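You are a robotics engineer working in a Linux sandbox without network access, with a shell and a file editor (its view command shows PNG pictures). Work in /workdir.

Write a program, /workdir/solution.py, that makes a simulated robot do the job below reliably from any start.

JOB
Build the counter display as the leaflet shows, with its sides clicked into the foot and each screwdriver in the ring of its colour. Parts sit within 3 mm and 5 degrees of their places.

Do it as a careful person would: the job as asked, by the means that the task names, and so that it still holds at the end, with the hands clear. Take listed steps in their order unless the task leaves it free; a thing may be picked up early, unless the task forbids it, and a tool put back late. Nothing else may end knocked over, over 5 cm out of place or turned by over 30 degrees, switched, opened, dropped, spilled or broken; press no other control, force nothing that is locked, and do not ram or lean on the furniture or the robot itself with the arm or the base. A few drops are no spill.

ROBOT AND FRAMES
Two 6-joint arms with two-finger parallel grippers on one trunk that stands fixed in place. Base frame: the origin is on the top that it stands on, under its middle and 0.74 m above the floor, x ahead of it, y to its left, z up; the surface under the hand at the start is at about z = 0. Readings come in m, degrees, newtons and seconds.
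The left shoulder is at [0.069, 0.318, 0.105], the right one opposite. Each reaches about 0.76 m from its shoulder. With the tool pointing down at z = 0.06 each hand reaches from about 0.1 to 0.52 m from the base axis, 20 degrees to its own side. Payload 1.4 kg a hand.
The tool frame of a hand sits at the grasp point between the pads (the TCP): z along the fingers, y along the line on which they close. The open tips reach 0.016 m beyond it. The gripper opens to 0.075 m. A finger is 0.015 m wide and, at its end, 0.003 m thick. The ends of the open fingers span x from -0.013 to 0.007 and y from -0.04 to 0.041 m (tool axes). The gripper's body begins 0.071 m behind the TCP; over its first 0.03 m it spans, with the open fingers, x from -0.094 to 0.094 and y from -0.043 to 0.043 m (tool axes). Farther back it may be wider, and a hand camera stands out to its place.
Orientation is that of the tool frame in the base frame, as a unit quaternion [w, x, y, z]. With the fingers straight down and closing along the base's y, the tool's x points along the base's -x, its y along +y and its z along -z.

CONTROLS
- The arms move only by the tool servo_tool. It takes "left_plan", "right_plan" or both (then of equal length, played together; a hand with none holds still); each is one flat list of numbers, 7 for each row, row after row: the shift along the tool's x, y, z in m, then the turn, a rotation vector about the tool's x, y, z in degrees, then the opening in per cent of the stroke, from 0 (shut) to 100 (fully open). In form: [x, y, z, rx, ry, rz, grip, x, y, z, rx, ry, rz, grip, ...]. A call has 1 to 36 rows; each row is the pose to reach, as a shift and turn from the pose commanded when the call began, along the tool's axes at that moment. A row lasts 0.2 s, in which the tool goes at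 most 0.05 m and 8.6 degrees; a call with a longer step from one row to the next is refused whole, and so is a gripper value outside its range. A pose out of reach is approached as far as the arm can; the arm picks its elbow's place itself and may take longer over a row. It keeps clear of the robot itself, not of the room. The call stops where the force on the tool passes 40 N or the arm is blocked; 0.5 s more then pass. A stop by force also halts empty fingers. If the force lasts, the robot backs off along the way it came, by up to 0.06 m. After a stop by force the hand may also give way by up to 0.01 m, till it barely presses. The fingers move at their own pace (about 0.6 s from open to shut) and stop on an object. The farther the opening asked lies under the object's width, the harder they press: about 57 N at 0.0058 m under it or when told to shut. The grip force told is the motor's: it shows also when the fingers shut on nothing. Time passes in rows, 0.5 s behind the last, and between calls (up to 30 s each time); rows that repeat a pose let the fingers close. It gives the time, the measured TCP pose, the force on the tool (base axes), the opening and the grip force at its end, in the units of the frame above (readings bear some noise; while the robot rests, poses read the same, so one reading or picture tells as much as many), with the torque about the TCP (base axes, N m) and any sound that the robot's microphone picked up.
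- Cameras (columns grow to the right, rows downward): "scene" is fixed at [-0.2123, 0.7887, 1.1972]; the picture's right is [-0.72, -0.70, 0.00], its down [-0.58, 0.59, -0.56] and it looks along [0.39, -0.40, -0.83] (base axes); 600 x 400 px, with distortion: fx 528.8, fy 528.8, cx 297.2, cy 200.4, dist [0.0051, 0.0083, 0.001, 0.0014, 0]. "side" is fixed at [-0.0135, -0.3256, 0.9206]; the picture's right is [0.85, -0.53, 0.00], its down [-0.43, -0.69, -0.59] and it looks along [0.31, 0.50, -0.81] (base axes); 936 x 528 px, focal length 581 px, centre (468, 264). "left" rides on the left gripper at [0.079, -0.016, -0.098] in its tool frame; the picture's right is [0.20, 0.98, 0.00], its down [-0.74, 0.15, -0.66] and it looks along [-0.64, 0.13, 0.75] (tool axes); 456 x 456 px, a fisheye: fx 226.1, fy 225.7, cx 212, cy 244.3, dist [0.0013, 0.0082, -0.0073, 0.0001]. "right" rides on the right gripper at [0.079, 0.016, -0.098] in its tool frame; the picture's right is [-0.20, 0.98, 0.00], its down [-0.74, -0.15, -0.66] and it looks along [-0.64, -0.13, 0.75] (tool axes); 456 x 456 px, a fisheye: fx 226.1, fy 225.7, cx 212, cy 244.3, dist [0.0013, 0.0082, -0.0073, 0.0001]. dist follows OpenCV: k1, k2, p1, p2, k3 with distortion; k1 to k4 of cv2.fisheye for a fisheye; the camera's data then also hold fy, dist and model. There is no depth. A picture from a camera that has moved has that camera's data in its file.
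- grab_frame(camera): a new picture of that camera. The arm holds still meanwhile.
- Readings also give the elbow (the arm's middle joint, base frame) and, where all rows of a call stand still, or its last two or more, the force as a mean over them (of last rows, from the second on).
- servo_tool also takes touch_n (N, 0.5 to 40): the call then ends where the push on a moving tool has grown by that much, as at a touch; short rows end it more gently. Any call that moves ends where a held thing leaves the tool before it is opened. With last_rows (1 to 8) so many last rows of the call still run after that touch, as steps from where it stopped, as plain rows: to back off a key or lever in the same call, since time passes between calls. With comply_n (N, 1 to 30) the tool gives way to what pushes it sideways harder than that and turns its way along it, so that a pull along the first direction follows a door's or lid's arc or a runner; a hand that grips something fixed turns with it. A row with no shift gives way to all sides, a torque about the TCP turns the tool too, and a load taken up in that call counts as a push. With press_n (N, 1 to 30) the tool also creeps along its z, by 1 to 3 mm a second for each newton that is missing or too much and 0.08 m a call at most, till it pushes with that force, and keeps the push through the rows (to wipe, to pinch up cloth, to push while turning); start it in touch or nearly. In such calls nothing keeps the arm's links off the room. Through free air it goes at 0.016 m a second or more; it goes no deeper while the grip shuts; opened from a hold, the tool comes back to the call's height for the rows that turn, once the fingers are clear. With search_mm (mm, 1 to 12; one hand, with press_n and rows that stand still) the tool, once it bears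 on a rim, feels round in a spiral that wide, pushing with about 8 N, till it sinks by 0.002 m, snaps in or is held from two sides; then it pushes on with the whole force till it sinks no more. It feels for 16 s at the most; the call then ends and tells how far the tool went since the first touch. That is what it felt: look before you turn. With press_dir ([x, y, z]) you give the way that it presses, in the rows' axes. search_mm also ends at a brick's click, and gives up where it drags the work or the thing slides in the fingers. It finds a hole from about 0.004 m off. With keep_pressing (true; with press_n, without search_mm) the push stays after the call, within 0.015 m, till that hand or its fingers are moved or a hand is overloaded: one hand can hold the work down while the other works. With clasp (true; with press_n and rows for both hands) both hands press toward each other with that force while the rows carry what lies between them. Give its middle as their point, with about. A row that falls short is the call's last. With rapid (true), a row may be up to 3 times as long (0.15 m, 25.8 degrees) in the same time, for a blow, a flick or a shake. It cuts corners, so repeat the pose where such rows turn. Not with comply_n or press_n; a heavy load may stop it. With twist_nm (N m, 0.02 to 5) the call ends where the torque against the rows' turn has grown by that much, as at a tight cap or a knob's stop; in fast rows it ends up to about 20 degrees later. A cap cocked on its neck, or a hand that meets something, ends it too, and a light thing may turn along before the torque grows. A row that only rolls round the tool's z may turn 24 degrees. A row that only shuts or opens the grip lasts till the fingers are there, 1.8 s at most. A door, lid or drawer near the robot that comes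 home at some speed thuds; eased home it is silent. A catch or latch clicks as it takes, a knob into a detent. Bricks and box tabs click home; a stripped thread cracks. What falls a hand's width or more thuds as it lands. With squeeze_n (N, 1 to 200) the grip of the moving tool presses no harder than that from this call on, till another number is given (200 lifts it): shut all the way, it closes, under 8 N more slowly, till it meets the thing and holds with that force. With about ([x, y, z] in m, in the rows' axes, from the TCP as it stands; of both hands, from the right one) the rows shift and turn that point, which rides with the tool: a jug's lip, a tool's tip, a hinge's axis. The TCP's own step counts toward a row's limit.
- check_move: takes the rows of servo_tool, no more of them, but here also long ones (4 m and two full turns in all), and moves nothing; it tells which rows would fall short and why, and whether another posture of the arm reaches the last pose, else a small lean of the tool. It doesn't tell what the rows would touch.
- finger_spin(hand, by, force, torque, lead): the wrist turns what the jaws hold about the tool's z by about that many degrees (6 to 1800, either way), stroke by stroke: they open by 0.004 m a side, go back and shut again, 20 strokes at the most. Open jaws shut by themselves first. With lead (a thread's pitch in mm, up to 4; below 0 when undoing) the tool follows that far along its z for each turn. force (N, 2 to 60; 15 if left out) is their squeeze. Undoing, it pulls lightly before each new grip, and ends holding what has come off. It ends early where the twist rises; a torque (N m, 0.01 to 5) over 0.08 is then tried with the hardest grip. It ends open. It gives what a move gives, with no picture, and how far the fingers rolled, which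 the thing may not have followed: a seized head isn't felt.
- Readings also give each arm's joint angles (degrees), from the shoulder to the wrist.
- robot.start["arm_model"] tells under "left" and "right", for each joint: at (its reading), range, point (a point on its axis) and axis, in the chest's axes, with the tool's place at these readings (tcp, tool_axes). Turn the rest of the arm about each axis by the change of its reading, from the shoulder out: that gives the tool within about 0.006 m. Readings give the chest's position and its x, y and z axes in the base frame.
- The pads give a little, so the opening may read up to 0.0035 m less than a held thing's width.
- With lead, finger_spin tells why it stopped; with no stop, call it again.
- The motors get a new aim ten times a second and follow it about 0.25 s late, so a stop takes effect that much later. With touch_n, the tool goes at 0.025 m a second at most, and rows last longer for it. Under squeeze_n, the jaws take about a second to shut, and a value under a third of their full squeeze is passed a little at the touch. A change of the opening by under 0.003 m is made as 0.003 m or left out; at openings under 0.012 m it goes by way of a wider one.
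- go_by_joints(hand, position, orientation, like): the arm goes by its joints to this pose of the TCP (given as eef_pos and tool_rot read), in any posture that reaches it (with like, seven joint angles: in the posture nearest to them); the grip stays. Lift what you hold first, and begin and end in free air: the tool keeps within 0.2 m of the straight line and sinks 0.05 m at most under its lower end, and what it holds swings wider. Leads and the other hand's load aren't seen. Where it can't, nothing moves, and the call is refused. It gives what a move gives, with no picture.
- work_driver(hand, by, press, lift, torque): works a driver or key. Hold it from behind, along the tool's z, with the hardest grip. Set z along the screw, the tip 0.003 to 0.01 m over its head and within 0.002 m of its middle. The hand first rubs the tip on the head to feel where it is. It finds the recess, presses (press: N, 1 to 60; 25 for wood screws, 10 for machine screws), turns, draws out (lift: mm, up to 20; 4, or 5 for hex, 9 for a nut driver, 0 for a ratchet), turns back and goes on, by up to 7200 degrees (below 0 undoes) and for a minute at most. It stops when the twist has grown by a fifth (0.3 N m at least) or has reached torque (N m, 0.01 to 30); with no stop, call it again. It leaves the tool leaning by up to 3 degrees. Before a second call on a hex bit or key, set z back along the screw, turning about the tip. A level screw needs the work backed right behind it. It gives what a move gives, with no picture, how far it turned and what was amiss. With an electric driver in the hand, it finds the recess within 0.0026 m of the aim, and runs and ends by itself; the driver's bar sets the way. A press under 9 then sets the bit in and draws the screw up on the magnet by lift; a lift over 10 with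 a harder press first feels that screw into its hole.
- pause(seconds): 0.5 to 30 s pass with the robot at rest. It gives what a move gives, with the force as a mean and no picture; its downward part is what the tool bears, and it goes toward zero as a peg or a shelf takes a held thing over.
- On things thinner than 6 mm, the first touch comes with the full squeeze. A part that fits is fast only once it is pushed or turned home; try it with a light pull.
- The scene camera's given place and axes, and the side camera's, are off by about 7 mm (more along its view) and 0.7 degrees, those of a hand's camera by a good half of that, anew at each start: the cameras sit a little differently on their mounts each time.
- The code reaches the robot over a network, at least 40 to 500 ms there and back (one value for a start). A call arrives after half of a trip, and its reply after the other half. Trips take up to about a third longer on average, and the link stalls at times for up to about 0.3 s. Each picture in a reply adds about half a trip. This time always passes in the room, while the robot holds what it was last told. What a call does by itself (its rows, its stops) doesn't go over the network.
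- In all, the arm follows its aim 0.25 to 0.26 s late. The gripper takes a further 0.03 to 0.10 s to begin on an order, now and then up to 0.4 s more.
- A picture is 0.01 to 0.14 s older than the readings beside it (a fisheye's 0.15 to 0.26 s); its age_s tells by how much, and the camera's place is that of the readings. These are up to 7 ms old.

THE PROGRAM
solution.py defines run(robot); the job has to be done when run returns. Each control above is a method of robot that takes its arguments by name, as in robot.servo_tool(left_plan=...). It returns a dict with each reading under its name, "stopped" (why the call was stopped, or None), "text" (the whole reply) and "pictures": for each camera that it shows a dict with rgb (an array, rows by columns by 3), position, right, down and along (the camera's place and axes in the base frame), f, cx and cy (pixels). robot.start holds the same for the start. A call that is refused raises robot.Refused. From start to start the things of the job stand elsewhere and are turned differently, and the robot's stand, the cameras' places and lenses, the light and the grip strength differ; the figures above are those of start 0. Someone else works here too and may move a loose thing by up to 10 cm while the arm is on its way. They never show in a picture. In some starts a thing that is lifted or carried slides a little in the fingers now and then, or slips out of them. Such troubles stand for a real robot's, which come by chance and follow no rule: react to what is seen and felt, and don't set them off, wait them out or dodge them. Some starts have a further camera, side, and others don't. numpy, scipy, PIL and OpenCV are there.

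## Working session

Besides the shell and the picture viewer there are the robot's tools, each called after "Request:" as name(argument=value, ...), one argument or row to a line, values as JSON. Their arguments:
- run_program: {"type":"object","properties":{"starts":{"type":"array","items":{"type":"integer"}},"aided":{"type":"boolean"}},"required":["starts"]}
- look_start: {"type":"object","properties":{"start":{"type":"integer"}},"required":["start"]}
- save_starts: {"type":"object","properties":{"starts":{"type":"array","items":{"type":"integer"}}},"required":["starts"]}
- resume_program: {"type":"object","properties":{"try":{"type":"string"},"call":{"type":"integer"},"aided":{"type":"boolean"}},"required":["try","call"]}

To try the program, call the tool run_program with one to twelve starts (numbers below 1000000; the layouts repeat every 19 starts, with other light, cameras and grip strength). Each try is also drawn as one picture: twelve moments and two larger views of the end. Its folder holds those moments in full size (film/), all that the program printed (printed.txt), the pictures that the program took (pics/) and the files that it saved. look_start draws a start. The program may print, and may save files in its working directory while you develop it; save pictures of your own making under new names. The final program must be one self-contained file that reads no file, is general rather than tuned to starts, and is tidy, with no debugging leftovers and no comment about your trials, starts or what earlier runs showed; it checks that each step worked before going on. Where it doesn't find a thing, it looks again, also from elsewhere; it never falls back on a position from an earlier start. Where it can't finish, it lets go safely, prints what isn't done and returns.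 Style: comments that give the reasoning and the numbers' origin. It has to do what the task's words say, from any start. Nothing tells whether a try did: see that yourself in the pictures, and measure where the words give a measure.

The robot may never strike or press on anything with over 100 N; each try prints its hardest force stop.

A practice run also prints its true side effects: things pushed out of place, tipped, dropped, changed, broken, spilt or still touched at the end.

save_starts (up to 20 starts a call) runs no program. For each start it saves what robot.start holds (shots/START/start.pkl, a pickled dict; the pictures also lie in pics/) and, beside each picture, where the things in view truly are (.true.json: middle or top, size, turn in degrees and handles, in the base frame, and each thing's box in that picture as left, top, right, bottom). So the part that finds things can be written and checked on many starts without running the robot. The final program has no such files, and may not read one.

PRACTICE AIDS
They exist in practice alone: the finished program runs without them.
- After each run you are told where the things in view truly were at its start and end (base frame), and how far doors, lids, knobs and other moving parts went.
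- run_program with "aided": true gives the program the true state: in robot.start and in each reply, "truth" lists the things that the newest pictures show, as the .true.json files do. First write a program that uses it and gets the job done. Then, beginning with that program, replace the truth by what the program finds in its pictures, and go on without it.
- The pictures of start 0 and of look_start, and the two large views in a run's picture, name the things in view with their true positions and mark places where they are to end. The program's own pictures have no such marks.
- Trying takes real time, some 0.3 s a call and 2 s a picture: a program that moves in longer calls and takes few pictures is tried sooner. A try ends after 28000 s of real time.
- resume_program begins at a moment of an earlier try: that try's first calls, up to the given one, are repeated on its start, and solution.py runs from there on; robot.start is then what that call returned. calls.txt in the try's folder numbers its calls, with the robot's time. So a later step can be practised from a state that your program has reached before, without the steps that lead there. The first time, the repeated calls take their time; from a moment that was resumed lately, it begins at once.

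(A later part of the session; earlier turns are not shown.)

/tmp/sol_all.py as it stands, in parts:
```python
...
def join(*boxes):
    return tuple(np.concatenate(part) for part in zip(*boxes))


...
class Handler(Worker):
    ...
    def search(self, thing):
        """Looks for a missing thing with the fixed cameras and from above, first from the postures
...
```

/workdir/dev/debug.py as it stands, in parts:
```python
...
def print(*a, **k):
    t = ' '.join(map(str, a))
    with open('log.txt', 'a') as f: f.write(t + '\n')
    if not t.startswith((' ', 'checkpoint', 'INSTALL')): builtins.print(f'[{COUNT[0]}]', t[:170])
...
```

```bash
cd /workdir; awk '/INSTALL sign t 466/,/INSTALL sign t 690/' runs/067_start153/log.txt | cut -c1-170; awk '$1>=215 && $1<=262' runs/067_start153/glide.txt | cut -d' ' -f1-14,27-40
```

```text
INSTALL sign t 466.2 call 191
 PICK sign left at [  0. -10.  78.] z [ 0.   -0.34 -0.94] x [-0.    0.94 -0.34]
  look 75 left c197 t490 [-0.3  0.3  0.4 -0.1  0.1  0. ] foot:0.70/78 rest:0.99/90 leaflet:0.88/30 sign:1.00/56 first:0.97/33 second:0.92/118 three:0.91/93 two:0.96/74
     found rest 1.55 [297.  84.  -0.]
  look 76 left c197 t490 [-0.   0.1  0.1 -0.  -0.   0. ] foot:0.69/78 rest:0.99/90 leaflet:0.89/30 sign:1.00/56 first:0.96/33 second:0.93/118 three:0.91/93 two:0.96/74
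  look 77 left c199 t494 [-0.6 -0.7 -0.8 -0.  -0.1  0.1] foot:0.60/70 rest:1.00/69 leaflet:0.80/27 sign:0.90/56 first:0.97/11 second:0.92/129 three:0.86/62 two:0.98/41
  look 78 left c201 t498 [ 0.5  0.1  0.5 -0.1 -0.1  0.1] foot:0.44/56 rest:1.00/57 leaflet:0.66/22 sign:0.70/63 second:0.95/58 three:1.00/12
   clamp w 0.0045 [ 0.5  0.  -0.3  0.  -0.3  0. ]
  look 79 left c206 t506 [-0.7  0.2  0.2  0.   0.  -0. ] foot:0.54/59 rest:0.99/68 leaflet:0.89/30 sign:1.00/63 second:0.93/115 three:0.96/31 two:1.00/18
     in hand w 0.0045 [ 0.4 -0.  -0.5  0.3 -0.5  0.1]
 MEET [-32.  -1.  90.  51.  42.  51.] at [  0. -90.  58.] z [0. 1. 0.] x [ 0.  0. -1.]
  look 80 left c209 t516 [-0.3  0.1  0.2 -0.   0.1 -0.1] rest:1.00/19 sign:0.72/65
     in hand w 0.0045 [ 0.4 -0.4 -0.5 -0.4 -0.8 -0.1]
  look 81 left c213 t527 [-0.1 -0.  -0.1  0.   0.  -0. ] rest:1.00/19 sign:0.98/64
  look 82 right c214 t527 [ 1.7  0.   0.8 -0.2  0.   0.2] foot:0.44/38 rest:1.00/96 leaflet:0.77/38 sign:0.81/63 first:0.52/7 second:0.88/31 three:0.57/53 two:0.70/42
     in hand w 0.0045 [ 1.1 -0.8  1.2 -0.4 -1.   0.1]
  look 83 right c215 t527 [ 0.3  0.2  0.1  0.  -0.  -0. ] foot:0.50/38 rest:1.00/96 leaflet:0.77/38 sign:0.83/63 first:0.53/8 second:0.88/31 three:0.57/52 two:0.69/42
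  look 84 right c217 t532 [ 0.2  0.1 -0.4  0.1 -0.  -0.1] foot:0.56/42 rest:0.98/73 leaflet:0.82/40 sign:0.83/70 first:0.66/7 second:0.95/36 three:0.56/57 two:0.72/44
  look 85 right c220 t537 [ 0.1  0.3  0.2 -0.1 -0.  -0.1] foot:0.55/46 rest:1.00/44 leaflet:0.78/36 sign:0.68/113 first:0.54/12 second:0.79/44 three:0.56/51 two:0.71/47
   clamp w 0.0045 [-0.6  0.  -0.8  0.  -0.2  0. ]
  look 86 right c228 t548 [-0.2  0.  -0.1  0.1  0.1  0. ] foot:0.53/46 rest:0.99/44 leaflet:0.80/36 sign:0.73/85 first:0.76/16 second:0.82/44 three:0.57/51 two:0.74/47
     in hand w 0.0045 [-0.6 -0.4 -0.9  0.  -0.1 -0.1]
checkpoint sign_above call 232 time 572.2
  look 87 right c233 t572 [-0.2 -0.9  0.6 -0.  -0.1 -0.1] sign:0.35/85 leaflet:0.78/27 first:0.84/39 second:0.96/23 three:0.99/57
  look 88 left c234 t572 [ 0.5  1.4  0.3 -0.  -0.3 -0.1] leaflet:0.38/12 sign:0.55/115 first:0.91/74 second:0.92/72 three:0.88/151
     refit sign
  look 89 right c234 t572 [-0.1 -0.   0.1  0.   0.   0. ] leaflet:0.78/27 sign:0.73/91 first:0.86/38 second:0.88/23 three:0.99/57
  look 90 left c234 t572 [-0.  -0.2 -0.2 -0.1  0.  -0. ] leaflet:0.39/12 sign:1.00/117 first:0.93/74 second:0.92/72 three:0.88/151
     in hand w 0.0045 [ 0.4 -0.2 -2.9  0.4  6.9  0.5]
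     seen [  4.4 -21.   70.9   8.6 -24.2  33.6] rot [-9.7  2.3 -1.3]
install: the right arm was held up 16 mm from its aim
INSTALL sign t 583.2 call 239
checkpoint sign_above call 240 time 588.0
  look 91 right c241 t588 [-0.6  0.   0.2 -0.1  0.2 -0.2] sign:0.28/89 second:0.15/26 leaflet:0.56/20 first:0.99/12
  look 92 left c242 t588 [-0.1  0.   0.1  0.   0.1 -0. ] leaflet:0.00/39 sign:0.14/117 first:0.31/78 second:0.07/68 three:0.25/289 rest:0.88/9
     found foot 1.56 [348. 379.  -0.]
 FOOT MOVED
  look 93 left c242 t588 [-0.2  0.2  0.  -0.  -0.  -0. ] leaflet:0.33/36 sign:0.24/117 rest:0.93/11 first:0.94/79 second:0.92/83 three:0.93/287 two:0.85/40
     refit sign
  look 94 right c242 t588 [-1.1  1.3 -0.2  0.2  0.2  0.2] leaflet:0.93/12 sign:0.81/99 first:0.92/37 second:0.97/32
  look 95 left c242 t588 [-0.1 -0.   0.  -0.   0.  -0. ] leaflet:0.32/36 rest:0.93/11 sign:0.99/116 first:0.92/79 second:0.91/83 three:0.93/287 two:0.85/40
     in hand w 0.0045 [-1.2 -0.2 -3.6  0.5 18.5 -0.5]
checkpoint sign_above call 246 time 608.5
  look 96 right c247 t608 [-0.9 -0.3  0.  -0.  -0.  -0. ] sign:0.36/101 second:0.19/11 leaflet:0.72/13 first:1.00/7
  look 97 left c248 t608 [ 1.2  1.4 -3.4  0.3 -1.1  0.2] leaflet:0.05/42 sign:0.33/104 first:0.97/80 second:0.91/46 three:0.93/267 two:0.73/31 blue:0.86/27 red:0.85/13
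     refit sign
  look 98 right c248 t608 [-0.6 -0.2 -0.6 -0.   0.1  0. ] second:0.07/14 leaflet:0.73/13 sign:0.58/94 first:0.92/12
  look 99 left c248 t608 [-0. -0.  0. -0.  0. -0.] leaflet:0.08/38 sign:0.99/105 first:0.97/80 second:0.91/46 three:0.94/266 two:0.73/31 blue:0.89/27 red:0.88/13
     in hand w 0.0045 [-4.3  0.7 -9.4  0.8 30.2  0.2]
     seen [ -0.3 -20.9  76.8  11.4 -26.1  30.8] rot [-12.1   0.7  -3.1]
  look 100 right c253 t618 [ 0.  0.  0. -0.  0.  0.] second:0.02/43 sign:0.43/72
  look 101 left c254 t618 [-0.1 -0.   0.1  0.   0.  -0. ] leaflet:0.03/33 sign:0.45/110 first:0.31/80 second:0.18/46 three:0.14/268 two:0.33/30 blue:0.88/27 red:0.82/13
     found foot 1.47 [364. 388.  -0.]
 FOOT MOVED
  look 102 left c254 t618 [ 0.1  0.  -0.1 -0.   0.  -0. ] leaflet:0.11/18 foot:0.88/30 sign:0.99/112 first:0.91/80 second:0.80/68 three:0.93/257 two:0.82/55 blue:0.88/27 
     in hand w 0.0045 [-6.2  0.6 -8.9  1.2 36.5 -0.5]
install: the foot has been moved
INSTALL sign t 631.2 call 259
 MEET [ 54. -24.  95.  31.   4. -68.] at [  0. -10.  98.] z [ 0.    0.34 -0.94] x [-0.   -0.94 -0.34]
  look 103 right c263 t645 [ 0.3 -0.9  1.6 -0.6  0.4  0.2] foot:0.39/52 second:0.35/72 rest:0.98/30 leaflet:0.89/36 sign:0.68/104 first:0.81/44 three:0.57/81 two:0.64/70 
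     found foot 1.13 [369. 392.  -0.]
 FOOT MOVED
  look 104 right c263 t645 [-0.3  0.1  0.2 -0.   0.  -0. ] foot:0.56/58 rest:0.98/30 leaflet:0.90/36 sign:0.70/103 first:0.81/48 second:0.79/70 three:0.83/82 two:0.81/74 
     in hand w 0.0045 [-6.  -0.1 -5.1  0.1 36.3  0.1]
  look 105 right c267 t657 [-0.   0.3  0.   0.  -0.  -0. ] foot:0.55/58 rest:0.99/29 leaflet:0.80/35 sign:0.72/104 first:0.83/48 second:0.80/70 three:0.83/82 two:0.82/74 
  look 106 left c268 t657 [-2.3  0.6 -0.3 -0.1  0.  -0.1] foot:0.71/26 rest:0.98/48 leaflet:1.00/8 sign:0.96/72 second:0.84/11 three:0.90/39 two:0.89/45
     in hand w 0.0045 [-5.8 -0.3 -3.9  0.2 37.6  1.3]
  look 107 left c269 t657 [ 0.1 -0.1  0.3 -0.   0.   0. ] foot:0.73/26 rest:0.97/48 leaflet:1.00/8 sign:0.97/71 second:0.79/11 three:0.90/39 two:0.90/45
  look 108 left c271 t662 [ 0.1 -0.4  0.2 -0.1 -0.1 -0. ] foot:0.46/27 rest:0.95/42 sign:0.97/78 second:0.91/59 three:0.83/47 two:0.87/34
  look 109 left c273 t665 [ 0.1 -0.3  0.5 -0.  -0.1  0. ] foot:0.67/16 rest:1.00/34 sign:0.94/86 second:0.97/10
   clamp w 0.0045 [-0.   0.  -0.5 -0.  -0.2 -0. ]
  look 110 left c281 t676 [ 0.1 -0.5 -0.1  0.   0.  -0.1] foot:0.75/16 rest:1.00/32 sign:0.99/64 second:1.00/10
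     in hand w 0.0045 [ 0.1 -0.1 -0.1 -0.1 -0.7  0.3]
install: no way to hand the sign over
INSTALL sign t 690.0 call 285
216.00 1.00 48.64 9.00 0.00 1.00 0.73 -0.17 13.34 -5.50 72.98 81.88 -52.20 -64.34 21.59 -7.44 83.70 65.11 -48.00 -53.82 1.90 -1.20 2.80 1.45 0.36
218.00 1.00 58.87 9.00 0.00 -1.43 -1.32 2.78 21.59 -7.44 83.70 65.11 -48.00 -53.82 30.56 -6.97 91.95 49.50 -41.90 -44.63 0.00 -0.40 -0.10 2.02 0.46
219.00 1.00 3.22 9.00 0.00 0.32 0.20 -0.16 30.56 -6.97 91.95 49.50 -41.90 -44.63 30.86 -6.76 92.33 48.82 -41.32 -44.19 -0.20 -0.60 0.80 1.74 0.30
221.00 1.00 0.65 9.00 0.00 -0.15 0.70 -1.43 30.86 -6.76 92.33 48.82 -41.32 -44.19 30.92 -6.59 92.39 48.82 -41.38 -44.20 -1.70 -0.30 -2.00 0.58 0.32
222.00 1.00 0.83 9.00 0.00 0.46 0.90 -0.84 30.92 -6.59 92.39 48.82 -41.38 -44.20 30.89 -6.41 92.09 48.96 -41.40 -44.22 -1.30 -0.50 -1.30 0.69 0.33
223.00 1.00 0.69 9.00 0.00 0.56 -0.20 -1.34 30.89 -6.41 92.09 48.96 -41.40 -44.22 30.74 -6.40 92.06 49.24 -41.40 -44.29 -0.70 -0.80 -1.80 0.88 0.40
224.00 1.00 0.76 9.00 0.00 0.07 0.30 -1.04 30.74 -6.40 92.06 49.24 -41.40 -44.29 30.86 -6.45 92.07 49.19 -41.37 -44.25 0.30 -0.30 -1.40 1.28 0.49
227.00 0.00 80.36 20.00 0.00 -1.18 1.15 5.61 -31.34 -0.40 89.85 52.58 41.63 51.40 -19.95 -1.02 76.42 75.23 48.11 65.46 -2.30 0.20 -2.00 2.47 0.43
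230.00 0.00 551.03 10.00 0.00 -0.07 0.29 0.44 -19.95 -1.02 76.42 75.23 48.11 65.46 70.29 -34.91 104.86 55.04 0.47 0.34 -0.10 0.40 0.20 0.53 0.29
231.00 1.00 337.11 10.00 0.00 5.59 -10.58 -9.33 30.88 -6.34 91.95 49.95 -41.28 -44.49 53.88 35.08 62.98 -7.24 -30.39 -0.10 -2.00 -7.90 -1.30 15.16 3.28
232.00 0.00 253.62 10.00 0.00 -1.24 2.08 0.62 70.29 -34.91 104.86 55.04 0.47 0.34 -4.03 -48.24 121.36 36.83 -18.16 29.27 0.80 -1.10 1.30 2.48 0.40
235.00 1.00 30.18 9.00 0.00 5.13 -2.23 20.03 53.89 35.09 62.97 -7.31 -30.32 -0.01 54.27 36.23 75.07 -34.62 -30.38 3.32 -0.40 -7.30 1.90 18.46 1.17
237.00 1.00 20.75 9.00 1.00 3.62 -2.24 15.90 54.27 36.23 75.07 -34.62 -30.38 3.32 54.43 36.36 76.46 -36.85 -30.13 3.38 -5.40 -16.20 0.90 18.72 1.26
240.00 0.00 91.16 10.00 0.00 0.68 -1.43 -0.28 -4.03 -48.24 121.36 36.83 -18.16 29.27 1.58 -31.87 105.98 50.49 -14.68 53.35 -0.80 -0.40 -1.50 1.10 0.76
244.00 0.00 303.13 10.00 0.00 0.33 -0.31 0.14 1.58 -31.87 105.98 50.49 -14.68 53.35 69.63 -34.89 104.82 55.21 -0.34 0.28 0.10 -1.00 -1.60 0.43 0.44
245.00 1.00 33.89 10.00 0.00 6.47 -1.82 -6.20 54.53 36.36 77.02 -37.85 -29.64 3.15 51.50 46.49 64.27 -45.32 -36.29 13.44 -1.70 -8.40 0.20 23.42 2.86
246.00 0.00 301.76 10.00 0.00 -0.03 -0.51 0.31 69.63 -34.88 104.79 55.23 -0.34 0.28 0.58 -26.09 91.53 60.56 -5.86 -2.23 -0.30 1.30 -0.50 0.68 0.33
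249.00 1.00 37.28 9.00 0.00 4.73 -4.11 7.73 51.53 46.52 64.32 -45.60 -36.17 13.47 51.46 59.26 59.48 -70.44 -34.93 22.39 -0.50 -9.40 0.00 30.37 3.63
250.00 1.00 9.93 9.00 0.00 2.75 -2.54 7.64 51.46 59.26 59.48 -70.44 -34.93 22.39 51.79 58.91 59.99 -70.09 -34.34 22.15 0.90 -7.60 -0.40 36.26 5.14
251.00 1.00 6.36 9.00 0.00 1.55 -2.54 6.04 51.79 58.91 59.99 -70.09 -34.34 22.15 51.91 58.73 60.66 -70.44 -34.17 22.16 6.10 -2.00 0.50 39.60 6.30
252.00 1.00 4.44 9.00 0.00 1.34 -1.95 5.94 51.91 58.73 60.66 -70.44 -34.17 22.16 51.99 58.43 60.93 -69.91 -34.01 22.07 4.50 -4.50 -0.30 42.62 7.11
257.00 1.00 51.84 24.00 0.00 4.08 7.26 -32.61 51.99 58.53 60.84 -69.89 -34.06 22.13 52.07 55.91 57.64 -58.60 -34.00 22.03 1.90 -5.00 -1.60 38.08 4.82
259.00 1.00 33.74 24.00 1.00 -33.59 17.61 -6.00 52.07 55.91 57.64 -58.60 -34.00 22.03 54.70 55.73 54.53 -59.69 -36.07 23.49 -1.60 -0.30 -1.90 27.56 3.45
260.00 0.00 302.18 10.00 0.00 0.63 0.29 1.24 0.54 -26.23 91.54 60.95 -6.29 -2.05 69.63 -34.82 104.66 55.09 -0.44 -0.21 1.70 0.70 2.00 1.52 0.17
262.00 1.00 450.02 10.00 0.00 -0.41 3.36 -9.95 56.98 56.08 54.06 -57.97 -36.93 24.79 53.97 -23.20 95.42 32.23 2.90 -67.49 0.60 1.80 0.30 10.51 2.18
```

View /workdir/runs/067_start153/film.png

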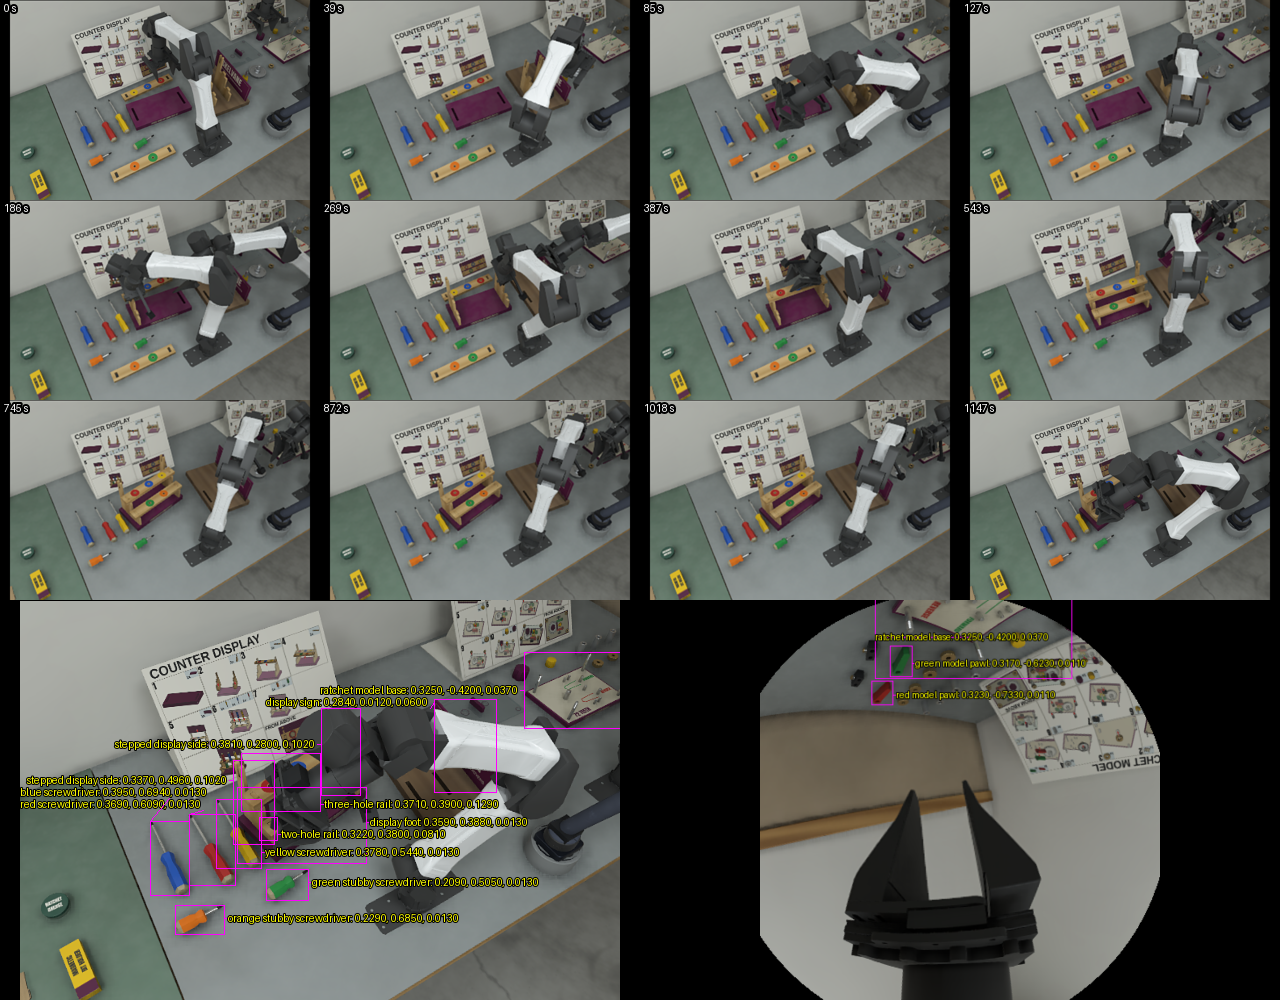

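```bash
cd /workdir; python3 dev/tl.py 067_start153 0.7 2 86 87 90 95; cat dev/tl.py; sed -n 228,240p runs/067_start153/calls.txt | cut -c1-200
```

```text
import sys,cv2,numpy as np,glob
d=sorted(glob.glob('/workdir/runs/'+sys.argv[1]+'*'),key=len)[0];sc=float(sys.argv[2]);cols=int(sys.argv[3]);ims=[]
for k in sys.argv[4:]:
    im=cv2.imread(f'{d}/look{int(k):03d}.jpg')
    if im.shape[0]==im.shape[1]: im=im[::-1,::-1]
    im=cv2.resize(im,None,fx=sc,fy=sc,interpolation=cv2.INTER_AREA if sc<1 else cv2.INTER_CUBIC);cv2.putText(im,k,(5,25),0,.8,(255,255,255),2);ims.append(im)
h=max(i.shape[0] for i in ims);w=max(i.shape[1] for i in ims)
o=[np.pad(i,((0,h-i.shape[0]),(0,w-i.shape[1]),(0,0))) for i in ims]
while len(o)%cols:o.append(o[0]*0)
cv2.imwrite('/workdir/v/a.png',np.vstack([np.hstack(o[i:i+cols]) for i in range(0,len(o),cols)]))
228 548.2 s grab_frame
229 554.9 s servo_tool
230 559.2 s servo_tool
231 565.3 s servo_tool
232 572.2 s servo_tool
233 572.4 s grab_frame
234 573.2 s grab_frame
235 577.2 s servo_tool
236 579.1 s servo_tool
237 580.6 s servo_tool
238 581.9 s servo_tool
239 583.2 s servo_tool
240 588.0 s servo_tool
```

View /workdir/v/a.png

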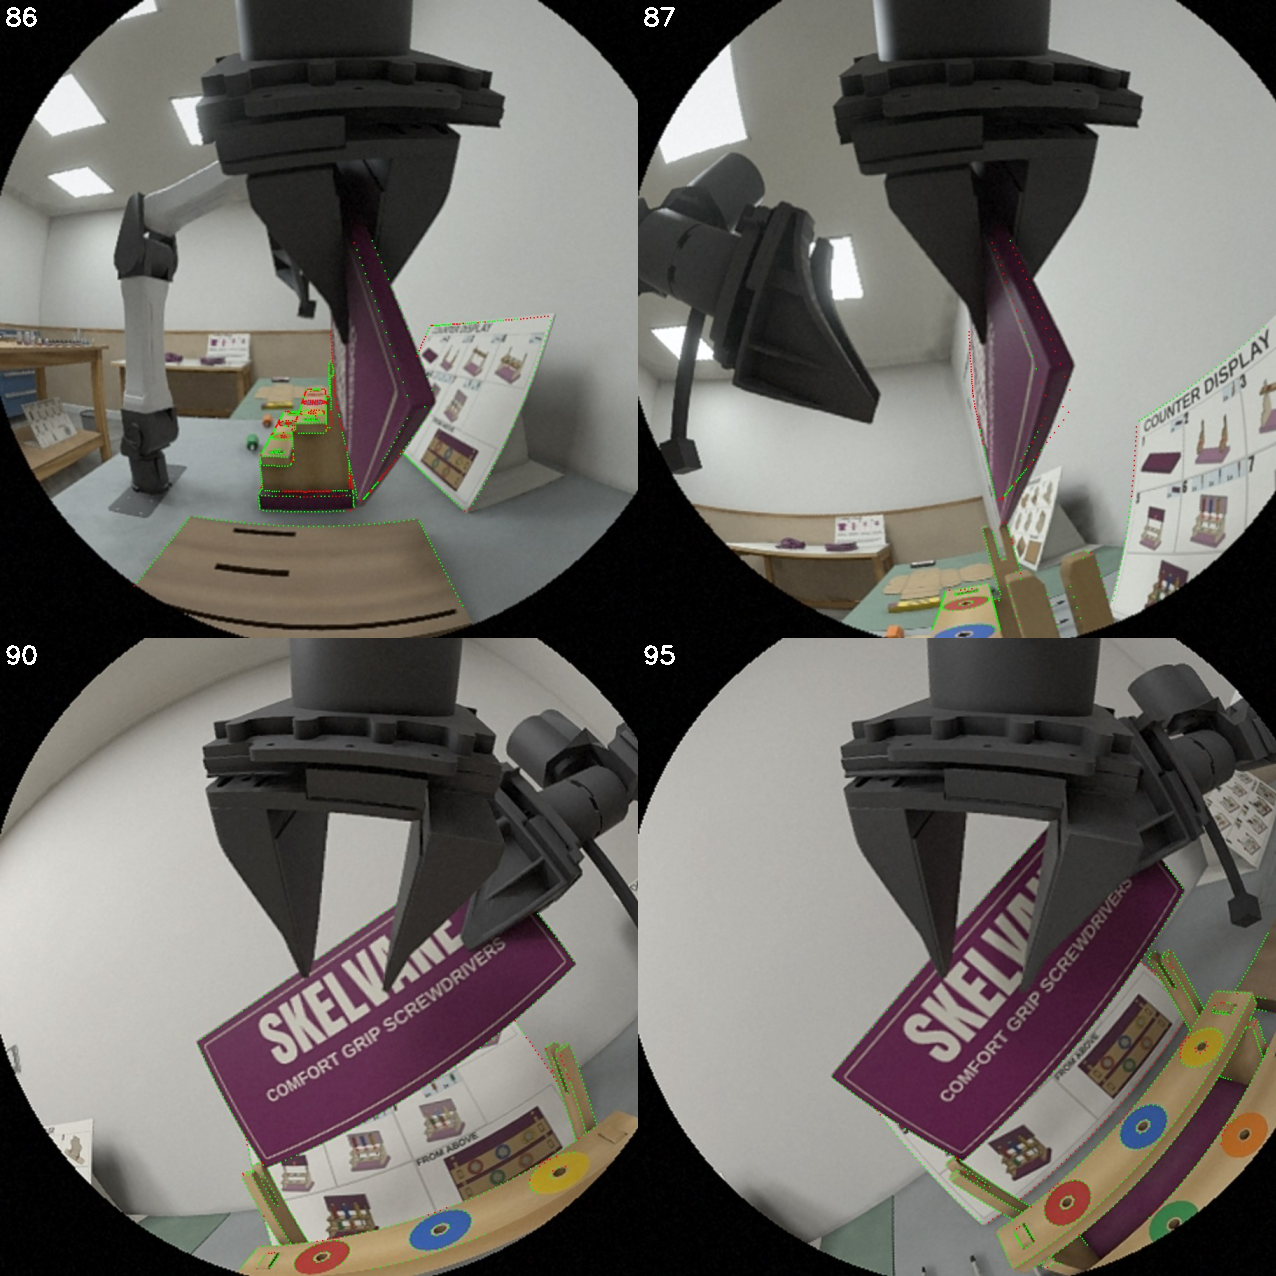

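```bash
cd /workdir; cat > dev/t130.py <<'E'
import glob,re,numpy as np
for d in sorted(glob.glob('runs/0[4-6][0-9]_start*')):
    try: L=open(d+'/log.txt').read().split('\n')
    except: continue
    on=False;rows=[];hold=None;seen=None
    for l in L:
        if l.startswith('INSTALL'): on=l.startswith('INSTALL sign')
        if not on: continue
        if l.startswith((' PICK',' MEET')): hold=re.search(r'at \[([^\]]*)\] z \[([^\]]*)\]',l).groups(); rows.append('|')
        if 'in hand' in l: rows.append(re.search(r'\[([^\]]*)\]',l).group(1).split()[4])
        if 'seen' in l and seen is None: seen=l.strip()[5:]; rows.append('*')
    if hold:
        k=rows.index('*') if '*' in rows else len(rows)
        print(d[5:], [int(float(x)) for x in hold[0].split()[1:]], ' '.join(rows[max(0,k-3):k+3]), seen and re.sub(r'\s+',' ',seen.split('rot')[0]))
E
python3 dev/t130.py
```

```text
040_start53 [-90, 58] 0.1 -0.2 0.5 * 0.5 0.5 [-0.5 -1.3 52.3 0.2 -1.3 50.4] 
041_start63 [-90, 58] -0. -0.3 -0.1 * -0.1 -0.1 [-0.5 -2.4 47.1 -1. -2.4 47.3] 
041_start64 [-50, 98] -0.6 -0.3 0.3 * 0.3 0.2 [ 1.2 0.1 49.4 2.3 0.1 46.5] 
041_start65 [110, 58] -1.6 -0.5 -0.3 * -0.2 -0.1 [-2.6 -0.1 49.9 0.7 -0. 51.9] 
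041_start66 [-50, 98] 1.2 -0.4 0.6 * 0.6 0.6 [-0.2 0.5 52.2 2.4 0.6 46.6] 
041_start67 [30, 98] | 0.2 0.3 * 0.2 0.3 [ 1.9 -0.3 50.5 0.9 -0.3 50.9] 
041_start68 [-50, 98] -0.3 -0.6 0. * 0.1 -0. [-3.9 8. 54.8 -0.4 8. 50.3] 
041_start69 [-90, 58] -0.5 -0.3 0.3 * 0.4 0.4 [-0.5 -2. 54. -0.2 -2. 51.2] 
041_start70 [-90, 58] 0.2 -0.8 0.6 * 0.6 0.7 [ 0.2 0.8 50.2 1.2 0.7 43.8] 
041_start71 [30, 98] -0.8 -2.2 -1.7 * -1.6 -1.7 [-0.3 -7.2 51.9 -3. -7.2 52.8] 
041_start72 [-90, 58] -0.1 -0.5 0.2 * 0.2 0.2 [ 1.1 -0.2 52.3 4.1 -0.3 49.1] 
041_start73 [-90, 58] -0. -2.2 -0. * -0. -0.2 [ 0. 0.1 46.4 -1.3 -0.1 36.3] 
041_start74 [30, 98] -1. -0.6 0. * -0. -0. [-1. -0.4 48.9 -1.9 -0.4 49.8] 
043_start75 [30, 98] | -0.4 0.2 * 0.1 0.1 [ 2.1 -0.9 43.5 0.2 -0.8 48.7] 
043_start76 [90, 58] -5.2 1.3 3.7 * 3.8 3.8 [-0.1 -7.3 49. -1.3 -7.1 56.7] 
043_start77 [-90, 58] -0.4 -2.3 -0.6 * -0.6 -0.5 [-2.6 -1.6 47.6 -2.6 -1.7 40.5] 
043_start78 [-90, 58] -1.2 -1.7 -0.1 * -0.1 0. [ 3.1 4.7 49.7 4.6 4.6 43.2] 
043_start79 [50, 98] -1.1 0.3 -0.2 * -0.1 2.1 [-3.2 0.2 49.3 -2.5 0.2 47.1] 
043_start80 [-90, 58] -0.9 -0.4 -0.7 * -0.8 -0.9 [-0.9 0.7 51.6 -3.2 0.7 50.1] 
043_start81 [70, 98] | -0.4 -0.1 * 0. 0. [ 2.5 -0.1 42.5 0.3 -0. 47.1] 
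043_start83 [30, 98] | -0.7 -0.1 * -0.1 -0. [ 2.1 1.8 46.9 0.3 1.8 49. ] 
043_start84 [110, 58] -0.1 -0.1 -0.1 * -0.2 -0.1 [-4.5 0.5 50.1 -1.6 0.5 50.6] 
043_start85 [-70, 98] -0.3 -0.6 0. * -0.1 -0.1 [-1.7 3.3 48.3 0. 3.3 43.6] 
043_start86 [30, 98] | -0.1 0.1 * 0.1 0.2 [ 0.4 0. 46. -0.5 0.1 48.1] 
045_start94 [30, 98] | -0.2 0.2 * 0.2 0.2 [ 1.8 -0.1 46.7 1.3 -0.1 50.2] 
046_start87 [-50, 98] 0.1 0.2 0.6 * 0.6 0.6 [ 1.8 -1.1 50.1 3.2 -1. 47.2] 
046_start89 [-90, 58] 0.1 -0.3 0.3 * 0.3 0.2 [-0. -1. 51.3 -0. -1. 50.2] 
046_start91 [-90, 58] -0.1 -0.2 0.5 * 0.5 0.6 [-0.7 -1.6 52.8 0.3 -1.6 51.1] 
046_start92 [-90, 58] -0.6 -1.1 2.1 * 2.2 2.3 [-0. -3.5 49.8 0.8 -4. 35.5] 
046_start93 [30, 98] -0.1 -0.8 -0.3 * -0.3 -0.3 [-0.4 -3.1 55.5 -3. -3.1 56.7] 
046_start95 [70, 98] | -0.1 -0.1 * -0.1 -0.1 [ 1.6 0.8 48.2 1.3 0.8 48.7] 
046_start96 [-90, 58] 0.2 -0.7 1. * 1. 1.1 [-0.6 -0.4 45.6 -0.8 -0.6 37.5] 
046_start97 [-90, 58] -1.1 -1.3 0.4 * 0.4 0.5 [ 0.2 -2.1 48.5 0.6 -2.2 42.2] 
046_start98 [50, 98] 0.6 0.6 0.4 * 0.4 0.4 [ 1.1 -0.5 46.9 0.2 -0.5 47.4] 
046_start99 [-90, 58] -2.6 -2.3 -2.6 * -2.6 -2.6 [-0.8 2.3 50.5 -0.8 2.3 51.4] 
047_start88 [-90, 58] -0.2 -1.4 1.2 * 0.6 0.5 [-0.7 0.5 49.6 -3.6 0.3 40.8] 
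047_start90 [50, 98] -1.5 -0.6 0. * 0. 0.1 [ 1.6 0.7 50.1 -0.4 0.7 51. ] 
051_start100 [-50, 78] | -0.9 -0.1 * -0.1 -0. [-0. 0.9 42.2 -0.9 1. 47.6] 
051_start101 [-90, 58] -2.2 -1.5 -0.4 * -0.5 -0.5 [-2.9 -1.1 48.4 -2.6 -1.2 41.7] 
051_start102 [-50, 98] -0.2 -0.7 0.4 * 0.4 0.5 [ 0.8 0.1 51. 1.5 0.2 45.7] 
051_start103 [-10, 98] 2.4 -0.2 -0.4 * -0.3 -0.3 [ 2.5 -1.3 41.5 2.5 -0.7 40. ] 
051_start104 [-70, 98] -0.5 -2.1 -0.1 * -0.2 -0.2 [-0.1 7.3 51.8 3.9 7.5 42.4] 
051_start105 [30, 98] | -1.2 -1.1 * -1.1 -1.1 [-1.9 0.1 51.5 -0.2 0.1 52.6] 
051_start106 [-50, 98] -0.1 -1.4 0.4 * 0.4 0.2 [-1.1 3.1 49.2 -1.5 3.2 41.1] 
051_start107 [-90, 78] 0.2 0.1 0.9 * 0.9 0.8 [ 0.2 -1. 56.3 1.3 -1. 56.7] 
051_start108 [-90, 58] 0.8 -0.4 0.5 * 0.5 0.5 [-1.2 -1.5 45.9 -1.9 -1.6 42.3] 
051_start109 [70, 98] -2. -1.5 -1.4 * -1.4 -1.1 [ -2.3 -16. 52. -3.5 -16. 53.9] 
051_start110 [-90, 58] 0.1 -0.1 0.9 * 0.9 0.9 [-0. -0.8 51.4 -0.2 -0.9 47.1] 
051_start111 [-90, 58] -0.8 -0.4 -0.1 * -0. 0. [ 0.4 3.6 48.5 0.3 3.6 47.1] 
054_start103 [110, 58] -0.3 0.1 -0.1 * -0.2 -0.4 [ 1.6 2.6 67.4 0.7 2.7 70.6] 
055_start112 [30, 98] 0.2 -0. -0.2 * -0.2 -0.2 [ 0.4 -2.5 69.9 -0.9 -2.5 72.4] 
056_start114 [90, 58] -1.6 -0.1 0.8 * 0.8 0.7 [ 6.2 -5.1 64.6 1.5 -4.9 72. ] 
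056_start115 [-90, 58] -1.7 -0.4 0.9 * 0.9 0.9 [-3.7 -2.7 69.7 -2.2 -3. 58.9] 
056_start116 [-90, 58] -2.1 -0.3 -0. * -0.1 -0. [ 0.9 -3.1 65.2 1.7 -3.3 56.2] 
056_start117 [50, 98] | -0.6 -0. * 0.2 0.2 [-0.3 -7.7 73.1 -5.4 -7.5 80.5] 
056_start118 [-90, 58] -0.2 0.2 0.9 * 0.7 0.7 [-0.4 -0.6 68.2 -0.2 -0.8 59.4] 
056_start119 [30, 98] | -0.9 -0.3 * -0.3 -0.4 [ 3.6 -2.5 73.2 -2.4 -2.4 74.7] 
056_start120 [-90, 58] -1.3 -0.2 0.1 * 0.2 0.1 [-4.6 0.5 73.4 -5.2 0.4 66.5] 
056_start121 [-50, 98] -0.1 -0.5 -0. * 0. 0. [-0.1 5.2 76.6 0.5 5.3 68. ] 
056_start122 [110, 58] -0.4 -0. 0.4 * 0.4 0.5 [ 0.9 -4.5 56.5 0.3 -4.4 65.1] 
056_start123 [-50, 98] 2.2 -0.3 0.6 * 0.8 0.8 [ 1.3 4.9 73.3 6.1 5.1 66.4] 
056_start124 [70, 98] 0.2 0.3 0.9 * 0.9 0.9 [ 1.5 -5.7 53. -0. -5.6 59. ] 
057_start132 [30, 98] | -0.1 0.2 * 0.4 0.3 [ 3. -6.5 74.8 -1. -6.3 80.8] 
058_start125 [-50, 98] 0.2 0. 0.4 * 0.4 0.4 [-2.6 4.7 73.7 -0.9 4.7 68.9] 
059_start126 [-90, 78] 0.3 -0.7 1.4 * 1.6 1.5 [ 0.3 -4.6 69.7 2.9 -5. 57.4] 
059_start127 [-90, 58] -0.3 -0.4 0.1 * 0.2 0.2 [ 1. -3.3 71.6 2.2 -3.4 64.7] 
059_start128 [50, 98] 0.6 -0.6 -0.9 * -0.8 -0.6 [ 0.3 -5. 68.3 -1.3 -5. 73.5] 
059_start129 [-90, 58] -0.1 0.2 0.7 * 0.8 0.8 [-2.2 -3.6 69.9 -1.2 -3.8 61.9] 
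059_start130 [-90, 58] 1.6 0. 0.7 * 0.6 0.8 [ 2.5 -1.9 63.3 6.9 -2.2 53.6] 
059_start131 [50, 98] 0.7 -1.2 -0.7 * -0.5 -0.5 [ 2.2 -3.9 70.1 -1.8 -3.8 75. ] 
059_start133 [90, 58] -0.6 -0.1 0.4 * 0.4 0.4 [ 9.4 -5.8 70.7 4.1 -5.7 75. ] 
059_start134 [-90, 58] -1. -0.2 0.6 * 0.7 0.7 [-3.6 -1. 70.3 -1.8 -1.2 60.3] 
059_start135 [-90, 58] -0.9 -0.4 0.5 * 0.5 0.6 [ 0.9 -6. 69.8 0.9 -6.2 59.1] 
059_start136 [50, 98] 0.1 0.3 0.9 * 1. 1.1 [-3.5 -1.3 66.8 -4.2 -1.2 74. ] 
059_start137 [-110, 58] -0.4 -0. -0. * -0.2 -0.1 [ 3.7 -3.9 65.4 6.6 -3.9 60.9] 
059_start138 [30, 98] | -0.3 0. * -0.1 0. [ 9.1 -3.7 88.2 1.2 -3.5 88.4] 
060_start139 [-90, 58] -1.2 -0.9 -0.6 * -0.6 -0.8 [ 0.9 0.4 68.5 2.7 0.3 61.8] 
060_start140 [-50, 98] -0.1 0. 0.3 * 0.4 0.3 [ 1.4 1.8 69.2 2.5 1.9 62.9] 
060_start141 [-90, 58] -0.1 0.3 0.5 * 0.5 0.5 [-3.8 -0. 69.9 -4.2 -0.1 64. ] 
060_start142 [-50, 98] 0. 0.4 0.4 * 0.4 0.4 [-2.3 4.4 74.3 -1.4 4.5 70.2] 
060_start143 [30, 98] | -0.4 1.8 * 1.8 1.8 [-15.7 -7.9 62.4 -19.3 -7.7 70.7] 
060_start145 [-90, 78] -0.9 -0.2 0.4 * 0.4 0.4 [-1.1 -5.5 71.4 1. -5.6 64.7] 
060_start146 [-90, 58] 0.1 -0.2 0.3 * 0.3 0.3 [ 1.5 -2.6 73.4 4.3 -2.7 68.5] 
060_start147 [30, 98] 0.8 -0.4 0.2 * 0.3 0.4 [ 5. -6.4 65.9 2. -6.3 73. ] 
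060_start148 [-90, 58] -0.5 0. 0.6 * 0.5 0.5 [-3.2 -3.3 70.3 -2.3 -3.5 62.6] 
060_start149 [-90, 58] 0.6 -0.1 0.5 * 0.5 0.6 [-4.3 -3.3 66.1 -3.5 -3.6 55.6] 
060_start156 [-90, 58] -0.9 -0.4 -0.3 * -0.4 -0.5 [ 3.1 -1.3 68.9 6.1 -1.4 63.1] 
066_start141 [110, 58] -0.3 0.2 0.5 * 0.3 0.2 [-3.7 2.3 58.2 -4.2 2.5 65.3] 
067_start150 [30, 98] -0.5 -0.2 -0.1 * 0.1 0.1 [ 0.4 -3.6 65.9 -1. -3.5 70.8] 
067_start151 [30, 98] | -0. -0.5 * -0.5 -0.6 [ 1.8 -8.4 75.9 -1.5 -8.3 76.1] 
067_start152 [90, 58] -1.2 -0.5 0.5 * 0.6 0.6 [ 5.8 -5.9 64.4 2.6 -5.7 72.6] 
067_start153 [-10, 98] -1. -0.1 6.9 * 18.5 30.2 [ 4.4 -21. 70.9 8.6 -24.2 33.6] 
067_start154 [-90, 58] -1.8 -0.8 0.8 * 0.8 0.9 [-2.2 -0.8 68.8 -1.1 -1.1 56.1] 
067_start155 [50, 98] -0.3 -0.7 -0.1 * -0.1 -0. [-3. -5.1 64.1 -4.7 -4.9 71.6] 
067_start157 [30, 98] | -0.2 0.2 * 0.1 0.1 [ 1.8 -2.9 68.8 -1.8 -2.8 73.5] 
067_start158 [-90, 58] -0.4 -0. 0.3 * 0.3 0.3 [ 2.3 0. 70.8 3.1 -0. 64.6] 
067_start159 [-50, 98] 0.2 -0.2 0.5 * 0.6 0.7 [ 0.3 4.1 76.6 2.6 4.3 68.9] 
067_start160 [110, 58] 0.1 -0.4 0.3 * 0.1 0. [-2.8 2.1 61.4 -0.8 2.2 68.4] 
067_start161 [-50, 98] -0.6 -0.4 0.3 * 0.4 0.2 [-2.5 4.2 74.3 0.6 4.4 67.1] 
067_start162 [90, 98] 0.5 0.1 0.3 * 0.2 0.2 [ 3.3 -3.2 66.9 1. -3.1 72. ] 
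```

```bash
cd /workdir; awk '/INSTALL sign/,/INSTALL blue/' runs/066_start141/log.txt | cut -c1-190 | tail -48; cat dev/t124.py
```

```text
     confirm [ 0.3 -0.2 -0.4  0.3 -0.2 -0.4] rot [0.  0.3 0. ]
 DONE sign [-0.  -0.2  0.  -0.  -0.2  0. ] rot [-0. -0.  0.]
checkpoint sign call 293 time 682.0
INSTALL yellow driver t 682.0 call 293
 PICK yellow driver left at [ 6.  0. 56.] z [-0.98  0.   -0.17] x [-0.17  0.    0.98]
  look 105 left c298 t705 [-0.2  0.9 -0.3 -0.1  0.3 -0.4] foot:0.62/99 first:0.88/68 three:0.57/14 two:0.83/48 yellow:0.96/87 blue:0.92/71 red:0.98/43 orange:0.83/40 green:0.82/75
  look 106 left c300 t708 [ 0.2 -0.3 -0.1 -0.  -0.  -0.1] foot:0.63/95 first:0.91/54 three:0.90/10 two:0.85/47 yellow:0.95/87 blue:0.90/72 red:1.00/42 orange:0.83/41 green:0.75/76
  look 107 left c302 t711 [ 0.5 -0.5  0.1 -0.1 -0.1  0. ] foot:0.54/83 first:1.00/14 two:0.67/12 yellow:0.77/78 blue:0.91/74 red:0.92/38 orange:0.72/21 green:0.70/61
   clamp w 0.0277 [ 0.1  0.  -0.6  0.  -0.1  0. ]
  look 108 left c307 t719 [-0.5  0.   0.1 -0.1 -0.2  0. ] foot:0.54/96 first:0.96/48 three:0.88/8 two:0.86/35 yellow:0.76/66 blue:0.82/78 red:0.99/46 orange:0.78/32 green:0.81/75
     in hand w 0.0277 [-0.7  0.1 -0.2  0.  -0.4  0.1]
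 LAY yellow driver [0.12 0.52 0.01]
  look 109 left c309 t730 [ 1.2 -0.7  0.6  0.2 -0.7 -0.4] foot:1.00/25 rest:0.97/14 second:0.95/19 two:0.86/10 yellow:0.75/67 orange:0.81/29 green:0.88/11
     in hand w 0.0277 [-0.7  0.2 -0.4  0.4 -0.9  0.1]
     bear () [-103.3  228.3  -23. ] rot [-10.2 -89.7 -11. ] F [-0.7 -0.6  2.3]
  look 110 left c315 t740 [ 0.5 -1.1  1.2 -0.2 -0.3 -0.2] foot:0.94/28 rest:0.97/12 second:1.00/21 two:0.87/11 yellow:0.91/88 orange:0.95/18 green:0.74/15
 PICK yellow driver left at [ 7.  0. 58.] z [-0.94  0.   -0.34] x [ 0.34 -0.   -0.94]
  look 111 left c319 t757 [ 0.1  0.1  0.5 -0.1  0.2  0.2] foot:0.82/34 yellow:0.90/111 green:0.77/36
  look 112 left c321 t760 [ 0.1  1.2  1.1  0.1  0.1 -0.1] foot:0.30/6 yellow:0.81/125 green:0.89/9
  look 113 left c323 t764 [ 0.6  0.1  0.4 -0.  -0.  -0.1] yellow:0.59/128
   clamp w 0.0281 [-0.7  0.  -0.2  0.  -0.2  0. ]
  look 114 left c329 t773 [ 0.3 -0.4  0.3 -0.1  0.2  0.1] foot:0.69/18 yellow:0.69/112 green:0.81/26
     in hand w 0.0281 [-3.3 -0.3  1.3 -0.2 -1.3  0.8]
checkpoint yellow_above call 334 time 802.3
  look 115 left c335 t802 [-0.4  1.  -0.6  0.1  0.4  0.1] leaflet:0.29/39 rest:0.88/7 sign:0.78/124 second:0.82/48 three:1.00/8 yellow:0.68/111
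  look 116 right c336 t802 [ 0.3  0.5 -0.4 -0.3  0.1 -0.1] leaflet:0.22/33 foot:0.59/14 sign:0.86/131 first:0.70/66 second:0.91/78 three:0.91/202 two:0.93/82 yellow:0.88/103 blue:0.77/16 red
     in hand w 0.0281 [-2.6 -0.  -0.5 -1.4 -0.2 -0.2]
     seen [-11.7   5.1 138.4] rot [ 1.7 -2.2  1.9]
  look 117 left c338 t808 [-0.4 -0.5  0.5  0.1  0.1 -0.1] leaflet:0.32/15 rest:0.95/9 sign:0.92/94 second:0.82/66 three:0.86/49 yellow:0.72/107
  look 118 right c339 t808 [ 0.1 -0.   0.1  0.  -0.   0. ] leaflet:0.27/33 foot:0.53/14 sign:0.86/122 first:0.67/66 second:0.92/78 three:0.88/203 two:0.91/82 yellow:0.89/96 blue:0.75/16 red:
     in hand w 0.0281 [-2.1 -0.1 -1.2 -2.3 -0.2 -0.5]
     seen [ -0.2  -1.5 103.5] rot [-0.1  0.   0.6]
     bear (0,) [-0.2  0.6 94.2] rot [ 0.1 -0.1  0. ] F [ 1.4 -0.7  0.5]
  look 119 left c342 t814 [-0.1  0.1  0.8  0.1 -0.1 -0.1] leaflet:0.32/11 rest:1.00/9 sign:0.90/99 second:0.77/71 three:0.82/75 yellow:0.77/105
  look 120 right c343 t814 [ 0.1  0.   0.3  0.  -0.   0. ] leaflet:0.29/33 foot:0.56/14 sign:0.84/119 first:0.69/67 second:0.91/78 three:0.86/203 two:0.91/82 yellow:0.88/90 blue:0.73/16 red:
     in hand w 0.0281 [-1.7 -0.3 -1.3 -2.6 -0.3 -0.7]
     seen [-0.5 -0.7 94. ] rot [ 0.3 -0.1  0.2]
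     bear (np.float64(0.0),) [-0.5 -0.8 84.5] rot [0.1 0.  0. ] F [0.1 0.8 0.1]
     bear (np.float64(0.0),) [-0.5 -1.9 56.1] rot [0.  0.2 0. ] F [-0.1  0.8  0.4]
     bear (np.float64(0.0),) [-0.9 -1.1 28.4] rot [ 0.2 -0.1  0.1] F [-0.1  0.8  0.8]
     bear (1.2,) [-1.4 -0.2 -1.1] rot [ 0.1 -0.1  0. ] F [-1.  -1.5 -1. ]
checkpoint yellow_in call 347 time 826.2
  look 121 left c350 t830 [-0.1  0.1  0.1 -0.1  0.  -0.1] foot:0.91/21 rest:1.00/15 leaflet:0.47/27 sign:0.78/91 second:0.48/80 three:0.82/197 two:0.81/100 yellow:0.91/95
  look 122 right c351 t830 [ 0.2  0.   0.2  0.  -0.   0. ] leaflet:0.28/33 foot:0.60/14 sign:0.87/113 first:0.78/18 second:0.95/78 three:0.85/137 two:0.89/82 yellow:0.79/52 red:0.67/7
     confirm [ 1.9 -0.5 -1.9] rot [-0.5  0.7 -1.4]
 DONE yellow driver [ 1.9 -0.5 -1.9] rot [-0.5  0.7 -1.4]
checkpoint yellow call 351 time 829.9
INSTALL blue driver t 829.9 call 351
# scan the sign's y in all looks after it was placed
exec(open('/workdir/dev/lib.py').read())
run=sys.argv[1];d=rundir(run);L=open(d+'/log.txt').read().split('\n')
i=max(n for n,l in enumerate(L) if l.startswith(' DONE sign'));w=None
ks=[];tag='sign'
for l in L[i-3:]:
    if l.startswith('INSTALL') or l.startswith(' REVIEW'): tag=l.split()[-1] if 'REV' in l else l.split()[1]
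    if l.startswith('  look') and 'sign:' in l: ks.append((int(l.split()[1]),tag,l.split('sign:')[1].split()[0]))
for k,tag,sup in ks:
    w,name,pic=load_look(run,k,w);W=w.world;w.look(name,pic,ignore=[]);sign=W.things['sign'];p0=sign.pose.copy();out=[]
    ys=np.arange(-10,10.1,1);n=0
    for y in ys:
        sign.pose=p0.copy();sign.pose[1,3]=y*MM
        S=W.sights(pic,[sign])
        if not S: out.append(0);continue
        s=S[0];s.measure(pic.camera.place(),np.zeros((6,6)),2)
        end=np.abs(s.points[:,1])>.1295
        px,_=s.project(pic.camera.place());off=((s.found-px)*s.normals).sum(1)
        out.append((s.worth*end*(s.clear>.2)*np.exp(-off**2)).sum());n=(s.worth*end).sum()
    print(k,name,tag,sup,'ends',round(n),'best y',ys[np.argmax(out)],round(max(out),1),'at 0:',round(out[10],1))
```

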